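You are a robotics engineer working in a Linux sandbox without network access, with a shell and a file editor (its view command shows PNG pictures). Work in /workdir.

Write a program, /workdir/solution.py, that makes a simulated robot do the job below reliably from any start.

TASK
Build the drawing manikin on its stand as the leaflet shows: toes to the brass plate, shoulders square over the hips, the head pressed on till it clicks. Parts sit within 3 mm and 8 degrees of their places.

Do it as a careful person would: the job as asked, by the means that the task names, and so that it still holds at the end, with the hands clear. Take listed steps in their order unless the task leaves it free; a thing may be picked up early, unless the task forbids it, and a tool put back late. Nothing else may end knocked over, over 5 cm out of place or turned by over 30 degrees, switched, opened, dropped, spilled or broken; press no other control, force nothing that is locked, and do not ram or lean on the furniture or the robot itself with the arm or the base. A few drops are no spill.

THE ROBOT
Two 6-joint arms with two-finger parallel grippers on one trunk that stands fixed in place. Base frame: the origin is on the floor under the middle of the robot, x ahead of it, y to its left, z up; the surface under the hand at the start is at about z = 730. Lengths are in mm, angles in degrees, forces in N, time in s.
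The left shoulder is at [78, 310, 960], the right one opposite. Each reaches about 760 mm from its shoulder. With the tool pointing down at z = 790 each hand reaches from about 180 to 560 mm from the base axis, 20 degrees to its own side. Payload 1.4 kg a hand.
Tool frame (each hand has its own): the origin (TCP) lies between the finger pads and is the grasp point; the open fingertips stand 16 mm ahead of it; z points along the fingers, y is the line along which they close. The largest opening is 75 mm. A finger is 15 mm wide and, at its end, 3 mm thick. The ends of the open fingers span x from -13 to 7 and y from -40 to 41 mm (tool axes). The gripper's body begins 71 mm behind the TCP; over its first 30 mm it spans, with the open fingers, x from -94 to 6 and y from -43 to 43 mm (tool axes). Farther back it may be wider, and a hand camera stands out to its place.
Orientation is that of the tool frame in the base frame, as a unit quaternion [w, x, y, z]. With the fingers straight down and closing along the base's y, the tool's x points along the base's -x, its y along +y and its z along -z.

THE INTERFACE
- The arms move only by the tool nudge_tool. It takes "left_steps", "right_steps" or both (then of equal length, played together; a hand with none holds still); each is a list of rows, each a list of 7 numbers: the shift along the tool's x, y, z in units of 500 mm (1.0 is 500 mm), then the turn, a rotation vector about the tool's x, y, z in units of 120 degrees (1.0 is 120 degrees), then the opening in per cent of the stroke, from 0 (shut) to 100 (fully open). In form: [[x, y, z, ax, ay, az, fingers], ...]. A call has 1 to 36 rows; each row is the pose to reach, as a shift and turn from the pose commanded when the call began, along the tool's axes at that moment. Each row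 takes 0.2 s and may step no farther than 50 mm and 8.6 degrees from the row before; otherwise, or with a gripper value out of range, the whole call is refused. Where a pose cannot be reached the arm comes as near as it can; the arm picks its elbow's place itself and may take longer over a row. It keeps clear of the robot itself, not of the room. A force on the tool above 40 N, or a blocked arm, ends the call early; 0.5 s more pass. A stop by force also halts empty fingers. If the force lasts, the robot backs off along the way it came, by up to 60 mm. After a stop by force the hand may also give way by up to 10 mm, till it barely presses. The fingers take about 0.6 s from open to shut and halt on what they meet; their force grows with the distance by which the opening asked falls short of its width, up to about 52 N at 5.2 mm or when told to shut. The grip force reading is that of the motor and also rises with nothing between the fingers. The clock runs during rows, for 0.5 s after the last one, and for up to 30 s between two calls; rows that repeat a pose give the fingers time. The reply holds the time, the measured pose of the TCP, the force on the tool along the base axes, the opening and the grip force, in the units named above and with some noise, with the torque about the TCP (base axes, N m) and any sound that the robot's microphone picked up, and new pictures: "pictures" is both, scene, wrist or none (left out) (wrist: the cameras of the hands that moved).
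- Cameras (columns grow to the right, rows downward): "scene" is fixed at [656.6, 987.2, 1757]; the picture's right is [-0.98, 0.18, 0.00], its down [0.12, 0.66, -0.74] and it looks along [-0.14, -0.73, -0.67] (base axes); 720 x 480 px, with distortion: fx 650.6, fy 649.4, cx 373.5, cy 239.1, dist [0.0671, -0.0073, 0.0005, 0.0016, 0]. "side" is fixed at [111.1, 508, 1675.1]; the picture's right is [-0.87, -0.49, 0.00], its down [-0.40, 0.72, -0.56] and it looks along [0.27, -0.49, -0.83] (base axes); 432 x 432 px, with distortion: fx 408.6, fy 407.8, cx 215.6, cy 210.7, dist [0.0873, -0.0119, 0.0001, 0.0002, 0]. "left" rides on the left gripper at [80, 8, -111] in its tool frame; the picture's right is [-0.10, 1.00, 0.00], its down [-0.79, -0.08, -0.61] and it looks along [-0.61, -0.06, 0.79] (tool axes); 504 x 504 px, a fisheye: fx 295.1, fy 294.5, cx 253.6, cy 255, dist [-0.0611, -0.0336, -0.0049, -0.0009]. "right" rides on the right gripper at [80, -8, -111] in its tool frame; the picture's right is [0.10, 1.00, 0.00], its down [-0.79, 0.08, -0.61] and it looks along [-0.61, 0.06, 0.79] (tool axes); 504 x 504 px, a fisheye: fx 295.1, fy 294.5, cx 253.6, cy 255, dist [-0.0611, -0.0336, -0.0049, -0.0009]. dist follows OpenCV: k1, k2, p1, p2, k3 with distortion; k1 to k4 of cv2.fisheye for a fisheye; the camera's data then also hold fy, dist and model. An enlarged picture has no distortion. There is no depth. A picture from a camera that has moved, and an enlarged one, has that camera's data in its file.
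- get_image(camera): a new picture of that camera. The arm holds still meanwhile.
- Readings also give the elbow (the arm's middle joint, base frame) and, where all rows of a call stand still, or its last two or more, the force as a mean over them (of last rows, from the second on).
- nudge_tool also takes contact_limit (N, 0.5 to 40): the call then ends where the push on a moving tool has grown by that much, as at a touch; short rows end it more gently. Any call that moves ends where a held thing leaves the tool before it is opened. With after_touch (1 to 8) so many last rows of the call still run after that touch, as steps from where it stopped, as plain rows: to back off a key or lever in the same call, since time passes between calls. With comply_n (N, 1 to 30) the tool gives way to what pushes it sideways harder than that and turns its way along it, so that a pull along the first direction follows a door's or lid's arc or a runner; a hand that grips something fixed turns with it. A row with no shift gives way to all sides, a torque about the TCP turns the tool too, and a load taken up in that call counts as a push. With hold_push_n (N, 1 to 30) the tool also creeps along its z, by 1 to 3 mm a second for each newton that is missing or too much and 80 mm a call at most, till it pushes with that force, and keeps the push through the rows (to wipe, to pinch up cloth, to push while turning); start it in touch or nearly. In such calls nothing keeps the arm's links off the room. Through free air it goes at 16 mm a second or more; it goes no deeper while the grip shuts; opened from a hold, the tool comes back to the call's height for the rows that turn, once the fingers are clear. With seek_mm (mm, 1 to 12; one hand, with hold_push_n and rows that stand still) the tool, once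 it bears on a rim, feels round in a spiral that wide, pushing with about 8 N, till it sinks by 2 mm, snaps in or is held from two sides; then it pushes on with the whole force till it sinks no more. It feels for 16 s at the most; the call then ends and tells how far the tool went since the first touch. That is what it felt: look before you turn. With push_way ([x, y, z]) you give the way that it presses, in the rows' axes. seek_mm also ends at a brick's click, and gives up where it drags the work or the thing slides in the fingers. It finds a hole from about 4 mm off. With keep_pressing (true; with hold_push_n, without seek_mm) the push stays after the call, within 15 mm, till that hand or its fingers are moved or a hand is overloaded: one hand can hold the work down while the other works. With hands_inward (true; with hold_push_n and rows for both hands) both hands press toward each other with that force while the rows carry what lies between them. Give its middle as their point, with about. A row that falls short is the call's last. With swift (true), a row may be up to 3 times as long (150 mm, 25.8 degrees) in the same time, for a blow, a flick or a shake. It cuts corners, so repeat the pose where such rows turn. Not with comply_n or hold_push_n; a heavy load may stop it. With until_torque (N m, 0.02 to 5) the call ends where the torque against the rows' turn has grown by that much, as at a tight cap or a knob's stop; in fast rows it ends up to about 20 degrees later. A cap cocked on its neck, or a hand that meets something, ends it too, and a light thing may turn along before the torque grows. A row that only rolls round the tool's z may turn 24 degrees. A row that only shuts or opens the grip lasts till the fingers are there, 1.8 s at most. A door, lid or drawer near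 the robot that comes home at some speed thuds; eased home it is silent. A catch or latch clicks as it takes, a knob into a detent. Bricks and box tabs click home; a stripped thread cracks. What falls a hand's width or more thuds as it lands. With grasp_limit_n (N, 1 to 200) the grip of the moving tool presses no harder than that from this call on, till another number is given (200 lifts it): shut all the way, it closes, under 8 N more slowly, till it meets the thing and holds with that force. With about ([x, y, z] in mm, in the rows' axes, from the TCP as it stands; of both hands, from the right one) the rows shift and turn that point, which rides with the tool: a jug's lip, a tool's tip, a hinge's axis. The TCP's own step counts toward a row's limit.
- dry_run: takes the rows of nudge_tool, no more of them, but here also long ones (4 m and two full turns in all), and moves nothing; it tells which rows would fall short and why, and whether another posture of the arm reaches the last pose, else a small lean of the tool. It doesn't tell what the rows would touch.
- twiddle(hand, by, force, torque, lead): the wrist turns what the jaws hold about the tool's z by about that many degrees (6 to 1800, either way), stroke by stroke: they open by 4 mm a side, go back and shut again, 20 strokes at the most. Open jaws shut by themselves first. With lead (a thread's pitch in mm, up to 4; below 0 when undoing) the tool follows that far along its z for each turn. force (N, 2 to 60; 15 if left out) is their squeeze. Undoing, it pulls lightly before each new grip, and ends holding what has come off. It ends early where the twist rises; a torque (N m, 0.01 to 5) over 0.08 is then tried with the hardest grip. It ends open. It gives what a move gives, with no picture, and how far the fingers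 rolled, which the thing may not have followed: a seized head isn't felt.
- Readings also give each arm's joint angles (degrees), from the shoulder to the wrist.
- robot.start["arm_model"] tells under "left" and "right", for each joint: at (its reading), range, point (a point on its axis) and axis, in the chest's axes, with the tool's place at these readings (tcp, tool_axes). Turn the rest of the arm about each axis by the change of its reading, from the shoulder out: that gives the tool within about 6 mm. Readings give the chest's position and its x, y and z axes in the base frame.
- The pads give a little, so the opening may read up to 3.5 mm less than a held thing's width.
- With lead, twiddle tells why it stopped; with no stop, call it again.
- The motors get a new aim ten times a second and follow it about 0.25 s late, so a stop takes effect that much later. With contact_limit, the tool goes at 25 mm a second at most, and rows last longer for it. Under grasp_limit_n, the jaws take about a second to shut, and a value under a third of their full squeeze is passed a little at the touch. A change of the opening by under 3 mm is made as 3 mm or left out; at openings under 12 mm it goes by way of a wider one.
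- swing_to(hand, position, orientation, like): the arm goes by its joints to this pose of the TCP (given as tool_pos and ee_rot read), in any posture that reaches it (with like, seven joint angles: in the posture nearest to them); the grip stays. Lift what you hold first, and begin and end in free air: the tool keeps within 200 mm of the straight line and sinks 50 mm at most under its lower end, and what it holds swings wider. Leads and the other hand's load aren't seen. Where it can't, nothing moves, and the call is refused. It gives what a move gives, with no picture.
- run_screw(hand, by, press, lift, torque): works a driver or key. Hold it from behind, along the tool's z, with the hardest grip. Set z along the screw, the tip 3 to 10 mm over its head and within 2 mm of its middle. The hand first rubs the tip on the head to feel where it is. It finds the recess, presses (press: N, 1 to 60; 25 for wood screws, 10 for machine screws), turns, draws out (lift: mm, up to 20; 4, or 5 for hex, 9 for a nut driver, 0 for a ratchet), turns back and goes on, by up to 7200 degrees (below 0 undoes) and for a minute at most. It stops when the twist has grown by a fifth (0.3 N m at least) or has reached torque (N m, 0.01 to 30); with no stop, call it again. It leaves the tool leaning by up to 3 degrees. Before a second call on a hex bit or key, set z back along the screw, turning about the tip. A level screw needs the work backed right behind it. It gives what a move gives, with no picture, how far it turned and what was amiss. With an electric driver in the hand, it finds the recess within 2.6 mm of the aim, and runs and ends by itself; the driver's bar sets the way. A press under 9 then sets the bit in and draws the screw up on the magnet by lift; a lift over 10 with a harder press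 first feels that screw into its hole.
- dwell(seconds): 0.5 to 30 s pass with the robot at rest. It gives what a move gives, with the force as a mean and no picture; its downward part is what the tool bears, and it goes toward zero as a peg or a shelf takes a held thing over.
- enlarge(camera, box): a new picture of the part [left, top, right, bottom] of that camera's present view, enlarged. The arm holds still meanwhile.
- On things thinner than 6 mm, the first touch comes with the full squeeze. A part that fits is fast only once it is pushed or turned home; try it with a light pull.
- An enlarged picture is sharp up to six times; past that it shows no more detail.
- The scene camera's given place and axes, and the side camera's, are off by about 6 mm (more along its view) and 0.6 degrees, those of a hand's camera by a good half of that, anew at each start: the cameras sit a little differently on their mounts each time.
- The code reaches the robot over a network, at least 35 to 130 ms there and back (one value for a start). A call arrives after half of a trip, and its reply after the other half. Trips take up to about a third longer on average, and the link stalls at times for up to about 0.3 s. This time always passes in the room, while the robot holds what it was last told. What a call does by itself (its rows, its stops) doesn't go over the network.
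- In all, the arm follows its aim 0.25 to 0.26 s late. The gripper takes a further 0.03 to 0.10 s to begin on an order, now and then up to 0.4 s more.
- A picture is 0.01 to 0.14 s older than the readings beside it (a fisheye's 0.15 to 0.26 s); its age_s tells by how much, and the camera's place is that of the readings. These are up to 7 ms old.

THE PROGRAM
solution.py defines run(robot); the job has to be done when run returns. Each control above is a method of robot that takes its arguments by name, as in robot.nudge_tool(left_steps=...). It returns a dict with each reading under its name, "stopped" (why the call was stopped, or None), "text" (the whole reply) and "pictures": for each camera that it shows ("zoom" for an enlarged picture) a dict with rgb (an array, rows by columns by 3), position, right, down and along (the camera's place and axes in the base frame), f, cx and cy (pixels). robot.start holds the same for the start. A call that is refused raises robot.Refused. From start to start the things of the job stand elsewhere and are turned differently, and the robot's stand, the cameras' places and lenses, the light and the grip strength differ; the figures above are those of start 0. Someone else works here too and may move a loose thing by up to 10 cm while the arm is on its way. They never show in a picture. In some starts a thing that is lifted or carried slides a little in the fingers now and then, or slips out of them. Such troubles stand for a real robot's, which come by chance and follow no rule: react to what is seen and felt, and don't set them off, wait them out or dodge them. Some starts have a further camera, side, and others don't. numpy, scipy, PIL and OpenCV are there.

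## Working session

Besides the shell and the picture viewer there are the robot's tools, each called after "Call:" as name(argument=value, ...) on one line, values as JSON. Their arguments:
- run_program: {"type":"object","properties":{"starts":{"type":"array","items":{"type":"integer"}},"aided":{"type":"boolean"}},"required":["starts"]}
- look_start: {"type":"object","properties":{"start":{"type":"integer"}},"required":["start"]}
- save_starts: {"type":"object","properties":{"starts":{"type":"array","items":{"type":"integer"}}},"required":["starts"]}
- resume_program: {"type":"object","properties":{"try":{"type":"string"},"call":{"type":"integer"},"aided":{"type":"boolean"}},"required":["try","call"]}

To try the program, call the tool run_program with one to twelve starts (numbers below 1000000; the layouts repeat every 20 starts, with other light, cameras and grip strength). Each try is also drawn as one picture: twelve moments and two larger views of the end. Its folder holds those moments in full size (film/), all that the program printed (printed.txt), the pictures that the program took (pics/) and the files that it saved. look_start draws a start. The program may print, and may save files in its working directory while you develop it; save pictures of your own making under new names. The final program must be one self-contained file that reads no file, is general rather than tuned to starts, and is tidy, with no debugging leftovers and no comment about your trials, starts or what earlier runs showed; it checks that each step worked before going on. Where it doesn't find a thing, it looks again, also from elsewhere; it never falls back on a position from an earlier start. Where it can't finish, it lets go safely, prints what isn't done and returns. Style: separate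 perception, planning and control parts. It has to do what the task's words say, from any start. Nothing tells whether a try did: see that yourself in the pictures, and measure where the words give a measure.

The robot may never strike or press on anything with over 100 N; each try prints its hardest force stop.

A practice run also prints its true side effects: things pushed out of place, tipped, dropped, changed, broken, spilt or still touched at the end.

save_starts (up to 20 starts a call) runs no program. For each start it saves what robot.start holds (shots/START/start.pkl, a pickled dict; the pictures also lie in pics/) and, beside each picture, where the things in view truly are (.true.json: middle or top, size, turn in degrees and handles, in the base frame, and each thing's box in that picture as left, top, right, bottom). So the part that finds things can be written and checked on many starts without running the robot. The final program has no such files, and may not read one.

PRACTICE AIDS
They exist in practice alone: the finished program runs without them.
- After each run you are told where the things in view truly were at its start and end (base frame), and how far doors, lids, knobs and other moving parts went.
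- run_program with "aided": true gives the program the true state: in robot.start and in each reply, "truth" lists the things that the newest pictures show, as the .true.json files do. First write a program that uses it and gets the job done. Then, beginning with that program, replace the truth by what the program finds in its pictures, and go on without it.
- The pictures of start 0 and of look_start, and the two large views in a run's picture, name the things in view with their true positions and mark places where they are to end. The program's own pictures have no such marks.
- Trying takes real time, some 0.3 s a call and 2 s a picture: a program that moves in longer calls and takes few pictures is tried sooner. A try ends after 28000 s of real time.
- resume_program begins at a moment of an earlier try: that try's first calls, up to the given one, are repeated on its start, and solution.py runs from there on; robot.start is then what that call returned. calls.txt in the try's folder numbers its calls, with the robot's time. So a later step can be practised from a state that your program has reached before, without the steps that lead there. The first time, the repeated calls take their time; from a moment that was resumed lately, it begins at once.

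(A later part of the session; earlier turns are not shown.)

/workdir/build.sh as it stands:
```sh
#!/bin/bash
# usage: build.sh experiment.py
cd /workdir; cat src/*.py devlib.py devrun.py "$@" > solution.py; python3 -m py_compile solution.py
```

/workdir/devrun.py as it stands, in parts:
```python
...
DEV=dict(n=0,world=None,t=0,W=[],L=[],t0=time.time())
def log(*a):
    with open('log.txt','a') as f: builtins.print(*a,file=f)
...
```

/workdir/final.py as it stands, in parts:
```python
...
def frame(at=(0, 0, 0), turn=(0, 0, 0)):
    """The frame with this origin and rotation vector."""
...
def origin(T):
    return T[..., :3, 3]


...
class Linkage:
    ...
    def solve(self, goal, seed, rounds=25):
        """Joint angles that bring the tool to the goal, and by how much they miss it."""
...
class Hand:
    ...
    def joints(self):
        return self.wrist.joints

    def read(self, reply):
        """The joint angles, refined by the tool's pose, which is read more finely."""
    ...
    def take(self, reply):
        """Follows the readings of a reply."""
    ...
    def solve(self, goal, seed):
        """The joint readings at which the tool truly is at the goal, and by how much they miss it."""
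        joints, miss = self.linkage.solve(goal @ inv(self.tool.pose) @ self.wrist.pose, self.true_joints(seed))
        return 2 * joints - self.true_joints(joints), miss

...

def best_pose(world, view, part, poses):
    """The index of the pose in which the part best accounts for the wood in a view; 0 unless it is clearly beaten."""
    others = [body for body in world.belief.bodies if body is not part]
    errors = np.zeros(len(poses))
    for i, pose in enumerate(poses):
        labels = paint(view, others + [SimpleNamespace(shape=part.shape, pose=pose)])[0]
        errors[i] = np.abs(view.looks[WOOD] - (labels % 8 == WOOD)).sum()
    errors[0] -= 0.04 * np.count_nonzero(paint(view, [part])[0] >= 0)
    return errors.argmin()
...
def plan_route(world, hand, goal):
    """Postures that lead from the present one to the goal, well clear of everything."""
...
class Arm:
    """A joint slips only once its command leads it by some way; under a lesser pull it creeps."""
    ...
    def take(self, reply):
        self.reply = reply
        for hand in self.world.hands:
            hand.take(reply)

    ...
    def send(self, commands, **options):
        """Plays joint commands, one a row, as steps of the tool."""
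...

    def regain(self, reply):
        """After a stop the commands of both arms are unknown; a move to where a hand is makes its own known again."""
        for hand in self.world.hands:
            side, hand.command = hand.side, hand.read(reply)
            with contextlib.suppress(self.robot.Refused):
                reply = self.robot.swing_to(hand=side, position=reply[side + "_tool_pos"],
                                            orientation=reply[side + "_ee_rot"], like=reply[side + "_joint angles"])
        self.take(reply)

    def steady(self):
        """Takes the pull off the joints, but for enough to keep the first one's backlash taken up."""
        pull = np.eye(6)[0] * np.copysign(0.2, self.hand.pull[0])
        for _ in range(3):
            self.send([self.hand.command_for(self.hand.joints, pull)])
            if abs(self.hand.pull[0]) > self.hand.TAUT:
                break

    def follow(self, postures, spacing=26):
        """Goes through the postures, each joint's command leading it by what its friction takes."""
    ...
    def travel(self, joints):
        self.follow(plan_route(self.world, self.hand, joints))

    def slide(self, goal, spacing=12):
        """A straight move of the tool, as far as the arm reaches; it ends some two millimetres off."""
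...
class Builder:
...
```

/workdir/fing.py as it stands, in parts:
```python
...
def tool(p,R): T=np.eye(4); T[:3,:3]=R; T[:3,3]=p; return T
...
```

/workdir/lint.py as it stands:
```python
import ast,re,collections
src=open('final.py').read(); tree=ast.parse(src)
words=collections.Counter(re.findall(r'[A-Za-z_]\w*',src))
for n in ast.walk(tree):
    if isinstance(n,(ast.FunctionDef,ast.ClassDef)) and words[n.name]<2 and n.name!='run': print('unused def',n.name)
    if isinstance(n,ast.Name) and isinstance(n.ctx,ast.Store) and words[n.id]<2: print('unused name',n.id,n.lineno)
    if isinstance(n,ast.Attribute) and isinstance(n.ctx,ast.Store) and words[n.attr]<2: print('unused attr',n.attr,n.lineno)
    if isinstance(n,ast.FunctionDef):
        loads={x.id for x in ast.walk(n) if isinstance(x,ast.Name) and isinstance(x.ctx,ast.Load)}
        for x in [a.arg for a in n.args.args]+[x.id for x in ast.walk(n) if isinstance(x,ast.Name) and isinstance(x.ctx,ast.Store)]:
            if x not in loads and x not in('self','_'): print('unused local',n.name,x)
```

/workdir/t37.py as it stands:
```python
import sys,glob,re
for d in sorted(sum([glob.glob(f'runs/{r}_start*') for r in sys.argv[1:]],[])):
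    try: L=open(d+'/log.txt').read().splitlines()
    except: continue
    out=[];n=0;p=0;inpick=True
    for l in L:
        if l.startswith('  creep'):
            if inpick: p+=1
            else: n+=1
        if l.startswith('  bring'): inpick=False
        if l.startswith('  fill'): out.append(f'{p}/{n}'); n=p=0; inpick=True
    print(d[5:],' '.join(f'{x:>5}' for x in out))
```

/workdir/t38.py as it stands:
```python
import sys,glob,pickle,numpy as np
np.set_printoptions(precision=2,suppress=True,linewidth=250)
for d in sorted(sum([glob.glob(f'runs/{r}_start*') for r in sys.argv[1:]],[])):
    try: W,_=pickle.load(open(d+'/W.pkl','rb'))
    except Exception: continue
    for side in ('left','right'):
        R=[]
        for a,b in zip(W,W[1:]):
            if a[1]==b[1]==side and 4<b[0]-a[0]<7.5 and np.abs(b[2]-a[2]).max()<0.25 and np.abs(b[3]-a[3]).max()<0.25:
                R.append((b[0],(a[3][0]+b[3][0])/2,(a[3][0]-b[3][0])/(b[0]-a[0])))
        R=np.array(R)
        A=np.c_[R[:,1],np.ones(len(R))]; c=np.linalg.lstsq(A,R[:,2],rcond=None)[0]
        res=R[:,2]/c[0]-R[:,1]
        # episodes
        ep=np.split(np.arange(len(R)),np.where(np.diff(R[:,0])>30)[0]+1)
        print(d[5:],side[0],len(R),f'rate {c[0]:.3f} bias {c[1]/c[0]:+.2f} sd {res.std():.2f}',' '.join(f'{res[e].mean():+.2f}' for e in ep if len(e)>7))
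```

```bash
cd /workdir && rm -rf src_v6 && cp -r src src_v6 && python - <<'E'
p='src/g_arm.py'; s=open(p).read()
old=s[s.index("    def regain(self, reply):"):s.index("    def steady(self):")]
new='''    def anchor(self, hand):
        """Gives a hand its command anew as one whole pose, since the small errors of single steps add up."""
        pose = hand.linkage.pose(hand.command)
        quaternion = np.roll(Rotation.from_matrix(pose[:3, :3]).as_quat(), 1)
        with contextlib.suppress(self.robot.Refused):
            self.take(self.robot.swing_to(hand=hand.side, position=origin(pose).tolist(),
                                          orientation=quaternion.tolist(), like=np.insert(hand.command, 2, 0).tolist()))

    def regain(self, reply):
        """After a stop the commands of both arms are unknown; each is told to be where it is."""
        for hand in self.world.hands:
            hand.command = hand.read(reply)
        self.take(reply)
        for hand in self.world.hands:
            self.anchor(hand)

'''
s=s.replace(old,new)
s=s.replace('''        self.follow(plan_route(self.world, self.hand, joints))
''','''        self.follow(plan_route(self.world, self.hand, joints))
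        self.anchor(self.hand)
''')
open(p,'w').write(s)
p='src/e_world.py'; s=open(p).read(); s=s.replace("\n\n\n\ndef best_pose","\n\n\ndef best_pose"); open(p,'w').write(s)
E
cat src/*.py > final.py; awk 'length>120' final.py; python - <<'E'
s=open('/workdir/final.py').read(); print(s.count('\n\n\n\n'))
E
sed -n '/^def plan_route/,/^def /p' src/f_plan.py; cat >> devrun.py <<'E'
_anchor=Arm.anchor
def anchor(self,hand):
    t=DEV['t']; j=hand.joints.copy(); r0=self.reply; _anchor(self,hand)
    log('   ANCHOR',hand.side,'refused' if self.reply is r0 else round(DEV['t']-t,1),np.abs(hand.joints-j).max().round(2))
Arm.anchor=anchor
E
./build.sh x9.py
```

```text
0
def plan_route(world, hand, goal):
    """Postures that lead from the present one to the goal, well clear of everything."""
    room = Room(world, hand)
    skin = np.r_[gripper_skin(hand.width), hand.carried()]
    ends = np.array([hand.joints, goal])
    out = hand.outward
    offsets = np.array([(0, 0, 0), (0, 0, 40), (0, 0, 90), (0, 0, 150), (-50, 0, 30), (-110, 0, 60), (-150, 0, 130),
                        (-30, 70 * out, 40), (-90, 110 * out, 90)], float)
    needs = np.minimum(room.clearance(ends, skin) - 1.5, 24)
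    stubs = []
    for end, need in zip(ends, needs):
        vias, miss = hand.solve(frame(offsets) @ hand.tool_at(end), end)
        stubs.append([])
        for via, length in zip(vias[miss < 25], norm(offsets[miss < 25])):
            clear = room.clearance(joint_line(hand, end, via, 18), skin)
            if clear.min() >= need:
                stubs[-1].append((via, length, clear[-1]))
    pairs = sorted(itertools.product(*stubs), key=lambda pair: pair[0][1] + pair[1][1])
    best, route = 8.0, None
    for (first, _, first_clear), (second, _, second_clear) in pairs:
        if min(first_clear, second_clear) > best:
            clear = room.clearance(joint_line(hand, first, second, 22), skin).min()
            if clear > best:
                best, route = clear, [first, second, goal]
            if best >= 22:
                break
    if route is None:
        raise Trouble(f"the {hand.side} hand finds no clear way")
    return route


class Stance:
    """A way for a hand to stand around a part: where its tool is, and along which line it comes and goes."""

    def __init__(self, grasp, joints, way, width, opening, cost):
        self.grasp, self.joints, self.way = grasp, joints, way
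        self.width, self.opening, self.cost = width, opening, cost


def underside(part, pose):
```

Call:
run_program(starts=[66,68,33,37], aided=false)

```text
start 66: the program ran to its end; ended at 4311 s after 1484 calls; force stops 0; side effects: none; picture: runs/042_start66/film.png
truly, at the start (base frame, mm): manikin shin middle [544.0, 136.0, 792.0], turned -90.0 degrees; manikin thigh middle [555.0, 199.0, 788.0], turned -90.0 degrees; manikin upper arm middle [455.0, 136.0, 776.0], turned -90.0 degrees; manikin forearm middle [455.0, 201.0, 770.0], turned -90.0 degrees; manikin hand middle [455.0, 266.0, 764.0], turned -90.0 degrees; manikin shin middle [544.0, -94.0, 792.0], turned -90.0 degrees; manikin thigh middle [555.0, -157.0, 788.0], turned -90.0 degrees; manikin upper arm middle [455.0, -94.0, 776.0], turned -90.0 degrees; manikin forearm middle [455.0, -159.0, 770.0], turned -90.0 degrees; manikin hand middle [455.0, -224.0, 764.0], turned -90.0 degrees; manikin hips middle [555.0, 276.0, 777.0], turned -90.0 degrees; manikin waist middle [373.0, 171.0, 751.0], turned -90.0 degrees; manikin chest middle [555.0, -264.0, 785.0], turned -90.0 degrees; manikin head middle [373.0, -129.0, 764.0], turned 180.0 degrees; rinsing cup middle [375.0, 441.0, 763.0], turned -90.0 degrees; clamp knob middle [365.0, 536.0, 750.0], turned 180.0 degrees
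truly, at the end (base frame, mm): manikin shin middle [510.0, 38.0, 814.0], turned -88.0 degrees; manikin thigh middle [520.0, 39.0, 896.0], turned -122.0 degrees; manikin upper arm middle [520.0, 82.0, 1071.0], turned -91.0 degrees; manikin forearm middle [520.0, 108.0, 1112.0], turned -73.0 degrees; manikin hand middle [520.0, 128.0, 1142.0], turned -93.0 degrees; manikin shin middle [510.0, 3.0, 814.0], turned -92.0 degrees; manikin thigh middle [520.0, 3.0, 896.0], turned -31.0 degrees; manikin upper arm middle [520.0, -40.0, 1071.0], turned -90.0 degrees; manikin forearm middle [520.0, -66.0, 1112.0], turned -108.0 degrees; manikin hand middle [519.0, -86.0, 1142.0], turned -89.0 degrees; manikin hips middle [520.0, 21.0, 963.0], turned -90.0 degrees; manikin waist middle [520.0, 21.0, 973.0], turned -104.0 degrees; manikin chest middle [520.0, 21.0, 1025.0], turned -90.0 degrees; manikin head middle [520.0, 21.0, 1076.0], turned -135.0 degrees; rinsing cup middle [375.0, 441.0, 763.0], turned -90.0 degrees; canvas clamp middle [487.0, 481.0, 753.0], turned -90.0 degrees
The manikin is built.

start 68: the program ran to its end; ended at 4752 s after 1578 calls; force stops 0; side effects: none; picture: runs/042_start68/film.png
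truly, at the start (base frame, mm): manikin shin middle [544.0, 136.0, 792.0], turned -90.0 degrees; manikin thigh middle [555.0, 199.0, 788.0], turned -90.0 degrees; manikin upper arm middle [455.0, 136.0, 776.0], turned -90.0 degrees; manikin forearm middle [455.0, 201.0, 770.0], turned -90.0 degrees; manikin hand middle [455.0, 266.0, 764.0], turned -90.0 degrees; manikin shin middle [544.0, -94.0, 792.0], turned -90.0 degrees; manikin thigh middle [555.0, -157.0, 788.0], turned -90.0 degrees; manikin upper arm middle [455.0, -94.0, 776.0], turned -90.0 degrees; manikin forearm middle [455.0, -159.0, 770.0], turned -90.0 degrees; manikin hand middle [455.0, -224.0, 764.0], turned -90.0 degrees; manikin hips middle [555.0, 276.0, 777.0], turned -90.0 degrees; manikin waist middle [373.0, 171.0, 751.0], turned -90.0 degrees; manikin chest middle [555.0, -264.0, 785.0], turned -90.0 degrees; manikin head middle [373.0, -129.0, 764.0], turned 180.0 degrees; rinsing cup middle [375.0, 441.0, 763.0], turned -90.0 degrees; clamp knob middle [365.0, 536.0, 750.0], turned 180.0 degrees
truly, at the end (base frame, mm): manikin shin middle [509.0, 39.0, 814.0], turned -89.0 degrees; manikin thigh middle [520.0, 39.0, 896.0], turned -120.0 degrees; manikin upper arm middle [520.0, 82.0, 1071.0], turned -92.0 degrees; manikin forearm middle [520.0, 108.0, 1112.0], turned -72.0 degrees; manikin hand middle [519.0, 128.0, 1142.0], turned -91.0 degrees; manikin shin middle [509.0, 3.0, 814.0], turned -90.0 degrees; manikin thigh middle [520.0, 3.0, 896.0], turned -29.0 degrees; manikin upper arm middle [520.0, -40.0, 1071.0], turned -89.0 degrees; manikin forearm middle [520.0, -66.0, 1112.0], turned -105.0 degrees; manikin hand middle [519.0, -86.0, 1142.0], turned -88.0 degrees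; manikin hips middle [520.0, 21.0, 963.0], turned -90.0 degrees; manikin waist middle [520.0, 21.0, 973.0], turned -113.0 degrees; manikin chest middle [520.0, 21.0, 1025.0], turned -90.0 degrees; manikin head middle [520.0, 21.0, 1076.0], turned -135.0 degrees; rinsing cup middle [375.0, 441.0, 763.0], turned -90.0 degrees; canvas clamp middle [487.0, 481.0, 753.0], turned -90.0 degrees
The manikin is built.

start 33: the program ran to its end; ended at 4569 s after 1510 calls; force stops 0; side effects: none; picture: runs/042_start33/film.png
truly, at the start (base frame, mm): manikin shin middle [544.0, 136.0, 792.0], turned -90.0 degrees; manikin thigh middle [555.0, 199.0, 788.0], turned -90.0 degrees; manikin upper arm middle [455.0, 136.0, 776.0], turned -90.0 degrees; manikin forearm middle [455.0, 201.0, 770.0], turned -90.0 degrees; manikin hand middle [455.0, 266.0, 764.0], turned -90.0 degrees; manikin shin middle [544.0, -94.0, 792.0], turned -90.0 degrees; manikin thigh middle [555.0, -157.0, 788.0], turned -90.0 degrees; manikin upper arm middle [455.0, -94.0, 776.0], turned -90.0 degrees; manikin forearm middle [455.0, -159.0, 770.0], turned -90.0 degrees; manikin hand middle [455.0, -224.0, 764.0], turned -90.0 degrees; manikin hips middle [555.0, 276.0, 777.0], turned -90.0 degrees; manikin waist middle [373.0, 171.0, 751.0], turned -90.0 degrees; manikin chest middle [555.0, -264.0, 785.0], turned -90.0 degrees; manikin head middle [373.0, -129.0, 764.0], turned 180.0 degrees; rinsing cup middle [375.0, 441.0, 763.0], turned -90.0 degrees; clamp knob middle [365.0, 536.0, 750.0], turned 180.0 degrees
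truly, at the end (base frame, mm): manikin shin middle [509.0, 39.0, 814.0], turned -90.0 degrees; manikin thigh middle [520.0, 39.0, 896.0], turned -120.0 degrees; manikin upper arm middle [519.0, 82.0, 1071.0], turned -91.0 degrees; manikin forearm middle [519.0, 108.0, 1112.0], turned -75.0 degrees; manikin hand middle [519.0, 128.0, 1141.0], turned -93.0 degrees; manikin shin middle [509.0, 3.0, 814.0], turned -90.0 degrees; manikin thigh middle [520.0, 3.0, 896.0], turned -30.0 degrees; manikin upper arm middle [521.0, -40.0, 1071.0], turned -90.0 degrees; manikin forearm middle [521.0, -66.0, 1112.0], turned -110.0 degrees; manikin hand middle [521.0, -86.0, 1142.0], turned -87.0 degrees; manikin hips middle [520.0, 21.0, 963.0], turned -90.0 degrees; manikin waist middle [520.0, 21.0, 973.0], turned -114.0 degrees; manikin chest middle [520.0, 21.0, 1025.0], turned -89.0 degrees; manikin head middle [520.0, 21.0, 1076.0], turned -135.0 degrees; rinsing cup middle [375.0, 441.0, 763.0], turned -90.0 degrees; canvas clamp middle [487.0, 481.0, 753.0], turned -90.0 degrees
The manikin is built.

start 37: the program ran to its end; ended at 4295 s after 1427 calls; force stops 0; side effects: none; picture: runs/042_start37/film.png
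truly, at the start (base frame, mm): manikin shin middle [544.0, 136.0, 792.0], turned -90.0 degrees; manikin thigh middle [555.0, 199.0, 788.0], turned -90.0 degrees; manikin upper arm middle [455.0, 136.0, 776.0], turned -90.0 degrees; manikin forearm middle [455.0, 201.0, 770.0], turned -90.0 degrees; manikin hand middle [455.0, 266.0, 764.0], turned -90.0 degrees; manikin shin middle [544.0, -94.0, 792.0], turned -90.0 degrees; manikin thigh middle [555.0, -157.0, 788.0], turned -90.0 degrees; manikin upper arm middle [455.0, -94.0, 776.0], turned -90.0 degrees; manikin forearm middle [455.0, -159.0, 770.0], turned -90.0 degrees; manikin hand middle [455.0, -224.0, 764.0], turned -90.0 degrees; manikin hips middle [555.0, 276.0, 777.0], turned -90.0 degrees; manikin waist middle [373.0, 171.0, 751.0], turned -90.0 degrees; manikin chest middle [555.0, -264.0, 785.0], turned -90.0 degrees; manikin head middle [373.0, -129.0, 764.0], turned 180.0 degrees; rinsing cup middle [375.0, 441.0, 763.0], turned -90.0 degrees; clamp knob middle [365.0, 536.0, 750.0], turned 180.0 degrees
truly, at the end (base frame, mm): manikin shin middle [509.0, 39.0, 814.0], turned -90.0 degrees; manikin thigh middle [520.0, 39.0, 896.0], turned -120.0 degrees; manikin upper arm middle [520.0, 82.0, 1071.0], turned -89.0 degrees; manikin forearm middle [520.0, 108.0, 1112.0], turned -74.0 degrees; manikin hand middle [520.0, 128.0, 1141.0], turned -94.0 degrees; manikin shin middle [509.0, 3.0, 814.0], turned -90.0 degrees; manikin thigh middle [520.0, 3.0, 896.0], turned -16.0 degrees; manikin upper arm middle [520.0, -40.0, 1071.0], turned -91.0 degrees; manikin forearm middle [520.0, -66.0, 1112.0], turned -111.0 degrees; manikin hand middle [520.0, -86.0, 1142.0], turned -89.0 degrees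; manikin hips middle [520.0, 21.0, 963.0], turned -90.0 degrees; manikin waist middle [520.0, 21.0, 973.0], turned -106.0 degrees; manikin chest middle [520.0, 21.0, 1025.0], turned -90.0 degrees; manikin head middle [520.0, 21.0, 1076.0], turned -136.0 degrees; rinsing cup middle [375.0, 441.0, 763.0], turned -90.0 degrees; canvas clamp middle [487.0, 481.0, 753.0], turned -90.0 degrees
The manikin is built.
```

```bash
cd /workdir; python t37.py 042; python t38.py 042; cat runs/042_*/log.txt | grep ANCHOR | awk '{print $3}' | sort | uniq -c | sort -k2 -n | tr '\n' ';'; echo; cat runs/042_*/log.txt | grep ANCHOR | awk '{print $4}' | sort -n | tail -8 | tr '\n' ' '; grep -hE '^  !|STOPPED' runs/042_*/log.txt
```

```text
042_start33   1/3   0/2   1/2   1/3   2/2   1/3   1/2   1/2   1/2   1/2   1/3   1/3   1/2   1/1
042_start37   1/2   1/3   1/3   1/1   1/2   1/2   1/2   1/2   1/2   1/2   1/3   1/2   1/2   1/2
042_start66   1/6   1/2   0/2   1/3   1/2   1/2   1/2   1/2   1/2   1/2   1/2   1/3   1/2   1/3
042_start68   1/3   0/2   1/2   1/2   1/3   1/4   1/3   1/3   1/2   1/2   1/3   1/2   1/4   2/3
042_start33 l 317 rate 0.013 bias +0.00 sd 0.24 -0.14 +0.01 +0.06 -0.05 +0.02 +0.05 +0.14 -0.06 -0.10 +0.19 +0.14 +0.01 -0.10 +0.09
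042_start33 r 187 rate 0.015 bias +0.03 sd 0.22 -0.05 +0.15 +0.02 -0.08 -0.02 +0.02 +0.04 +0.28
042_start37 l 261 rate 0.015 bias +0.01 sd 0.18 -0.01 -0.10 +0.12 -0.04 +0.04 -0.04 +0.06 -0.01 +0.03 -0.05 +0.06
042_start37 r 212 rate 0.014 bias -0.01 sd 0.22 +0.13 -0.01 -0.18 +0.01 -0.08 -0.02 +0.25 -0.03 -0.05
042_start66 l 265 rate 0.010 bias +0.08 sd 0.35 -0.00 +0.04 +0.19 +0.19 -0.02 +0.01 -0.04 -0.06 +0.38 +0.09 +0.34
042_start66 r 195 rate 0.015 bias +0.02 sd 0.19 +0.03 +0.09 -0.00 -0.02 +0.12 +0.12 +0.02 +0.04 -0.03
042_start68 l 316 rate 0.017 bias +0.03 sd 0.17 +0.06 -0.07 +0.02 +0.02 -0.03 +0.02 -0.02 +0.08 +0.09 +0.05 +0.02 +0.06
042_start68 r 194 rate 0.019 bias -0.01 sd 0.14 -0.08 -0.07 +0.00 +0.00 -0.16 +0.07 +0.02 -0.06 +0.09
    218 0.8;    137 0.9;      5 1.0;
0.31 0.32 0.33 0.33 0.35 0.41 0.54 0.57 
```

```bash
cd /workdir && cat > x15.py <<'E'
def run(robot):
    b=Builder(robot)
    for h,arm in b.arms.items(): arm.travel(h.home)
    for h,arm in b.arms.items():
        goal=h.solve(frame((30,20*h.outward,60))@h.tool.pose,h.joints)[0]
        try: arm.send(list(np.linspace(h.command,goal,6)[1:]),contact_limit=0.5); print('not stopped')
        except Trouble as t: print(t)
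        for g in b.world.hands: print(g.side,'pull',g.pull)
        for g,a in b.arms.items():
            a.travel(goal if g is h else g.home); a.travel(g.home); print(g.side,'miss',g.joints-g.home,'pull',g.pull)
E
./build.sh x15.py
```

```text
(no output)
```

Call:
run_program(starts=[33], aided=true)

```text
start 33: the program ran to its end; ended at 33 s after 26 calls; force stops 0; side effects: none; picture: runs/043_start33/film.png
truly, at the start (base frame, mm): manikin shin middle [544.0, 136.0, 792.0], turned -90.0 degrees; manikin thigh middle [555.0, 199.0, 788.0], turned -90.0 degrees; manikin upper arm middle [455.0, 136.0, 776.0], turned -90.0 degrees; manikin forearm middle [455.0, 201.0, 770.0], turned -90.0 degrees; manikin hand middle [455.0, 266.0, 764.0], turned -90.0 degrees; manikin shin middle [544.0, -94.0, 792.0], turned -90.0 degrees; manikin thigh middle [555.0, -157.0, 788.0], turned -90.0 degrees; manikin upper arm middle [455.0, -94.0, 776.0], turned -90.0 degrees; manikin forearm middle [455.0, -159.0, 770.0], turned -90.0 degrees; manikin hand middle [455.0, -224.0, 764.0], turned -90.0 degrees; manikin hips middle [555.0, 276.0, 777.0], turned -90.0 degrees; manikin waist middle [373.0, 171.0, 751.0], turned -90.0 degrees; manikin chest middle [555.0, -264.0, 785.0], turned -90.0 degrees; manikin head middle [373.0, -129.0, 764.0], turned 180.0 degrees; rinsing cup middle [375.0, 441.0, 763.0], turned -90.0 degrees; clamp knob middle [365.0, 536.0, 750.0], turned 180.0 degrees
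truly, at the end (base frame, mm): manikin shin middle [544.0, 136.0, 792.0], turned -90.0 degrees; manikin thigh middle [555.0, 199.0, 788.0], turned -90.0 degrees; manikin upper arm middle [455.0, 136.0, 776.0], turned -90.0 degrees; manikin forearm middle [455.0, 201.0, 770.0], turned -90.0 degrees; manikin hand middle [455.0, 266.0, 764.0], turned -90.0 degrees; manikin shin middle [544.0, -94.0, 792.0], turned -90.0 degrees; manikin thigh middle [555.0, -157.0, 788.0], turned -90.0 degrees; manikin upper arm middle [455.0, -94.0, 776.0], turned -90.0 degrees; manikin forearm middle [455.0, -159.0, 770.0], turned -90.0 degrees; manikin hand middle [455.0, -224.0, 764.0], turned -90.0 degrees; manikin hips middle [555.0, 276.0, 777.0], turned -90.0 degrees; manikin waist middle [373.0, 171.0, 751.0], turned -90.0 degrees; manikin chest middle [555.0, -264.0, 785.0], turned -90.0 degrees; manikin head middle [373.0, -129.0, 764.0], turned 180.0 degrees; rinsing cup middle [375.0, 441.0, 763.0], turned -90.0 degrees; canvas clamp middle [487.0, 481.0, 753.0], turned -90.0 degrees
the left arm was stopped: stopped in row 1 (left hand): the force on the tool changed by as much as was asked; the commanded pose now lies on the row's line, as far along as the tool got
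left pull [ 0.01  0.   -0.   -0.   -0.01  0.01]
right pull [-0.06 -0.    0.    0.   -0.02  0.03]
left miss [ 0.15  0.11 -0.42  0.75 -0.18 -0.01] pull [ 0.1  -0.1   0.41 -0.73  0.17  0.01]
right miss [-0.23  0.05 -0.05 -0.07  0.09 -0.01] pull [ 0.08 -0.04  0.05  0.06 -0.08  0.01]
the right arm was stopped: stopped in row 1 (right hand): the force on the tool changed by as much as was asked; the commanded pose now lies on the row's line, as far along as the tool got
left pull [0. 0. 0. 0. 0. 0.]
right pull [0. 0. 0. 0. 0. 0.]
left miss [ 0.2   0.14  0.11 -0.08 -0.   -0.01] pull [ 0.06 -0.13 -0.11  0.07  0.    0.01]
right miss [ 0.06  0.15  0.05 -0.01 -0.   -0.02] pull [ 0.19 -0.14 -0.05  0.    0.    0.02]
```

```bash
cd /workdir && for d in runs/042_* runs/038_* runs/035_*; do echo "$d $(grep -ihE 'click|snap' $d/log.txt | head -1 | cut -c1-120)"; done; cat src/*.py > solution.py; cp solution.py final.py; python -m py_compile solution.py && python lint.py; awk 'length>120' solution.py; grep -nE "open\(|pickle|truth|imwrite|log\(.*print" solution.py; grep -n "print(" solution.py; wc -l solution.py
```

```text
runs/042_start33    TEXT 2669.1 heard: snap
runs/042_start37    TEXT 2455.4 heard: snap
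runs/042_start66    TEXT 2512.1 heard: snap
runs/042_start68    TEXT 2612.5 heard: snap
runs/038_start66    TEXT 2355.6 heard: snap
runs/038_start68    TEXT 2562.7 heard: snap
runs/035_start31    TEXT 2334.2 heard: snap
runs/035_start32    TEXT 2344.9 heard: snap
runs/035_start33    TEXT 2782.0 heard: snap
runs/035_start34    TEXT 2962.1 heard: snap
runs/035_start35    TEXT 2419.4 heard: snap
runs/035_start36    TEXT 2436.4 heard: snap
runs/035_start37    TEXT 2291.6 heard: snap
runs/035_start38    TEXT 2438.1 heard: snap
runs/035_start39    TEXT 2384.4 heard: snap
runs/035_start40    TEXT 2323.3 heard: snap
runs/035_start41    TEXT 2514.0 heard: snap
runs/035_start42    TEXT 2583.7 heard: snap
1894:                print(f"{slot.name}: {trouble}")
1917:                print(f"Clearing the hands: {trouble}")
1925:        print(f"Stopped: {trouble}.")
1928:    print("Not done: " + ", ".join(slot.name for slot in undone) if undone else "The manikin is built.")
1928 solution.py
```

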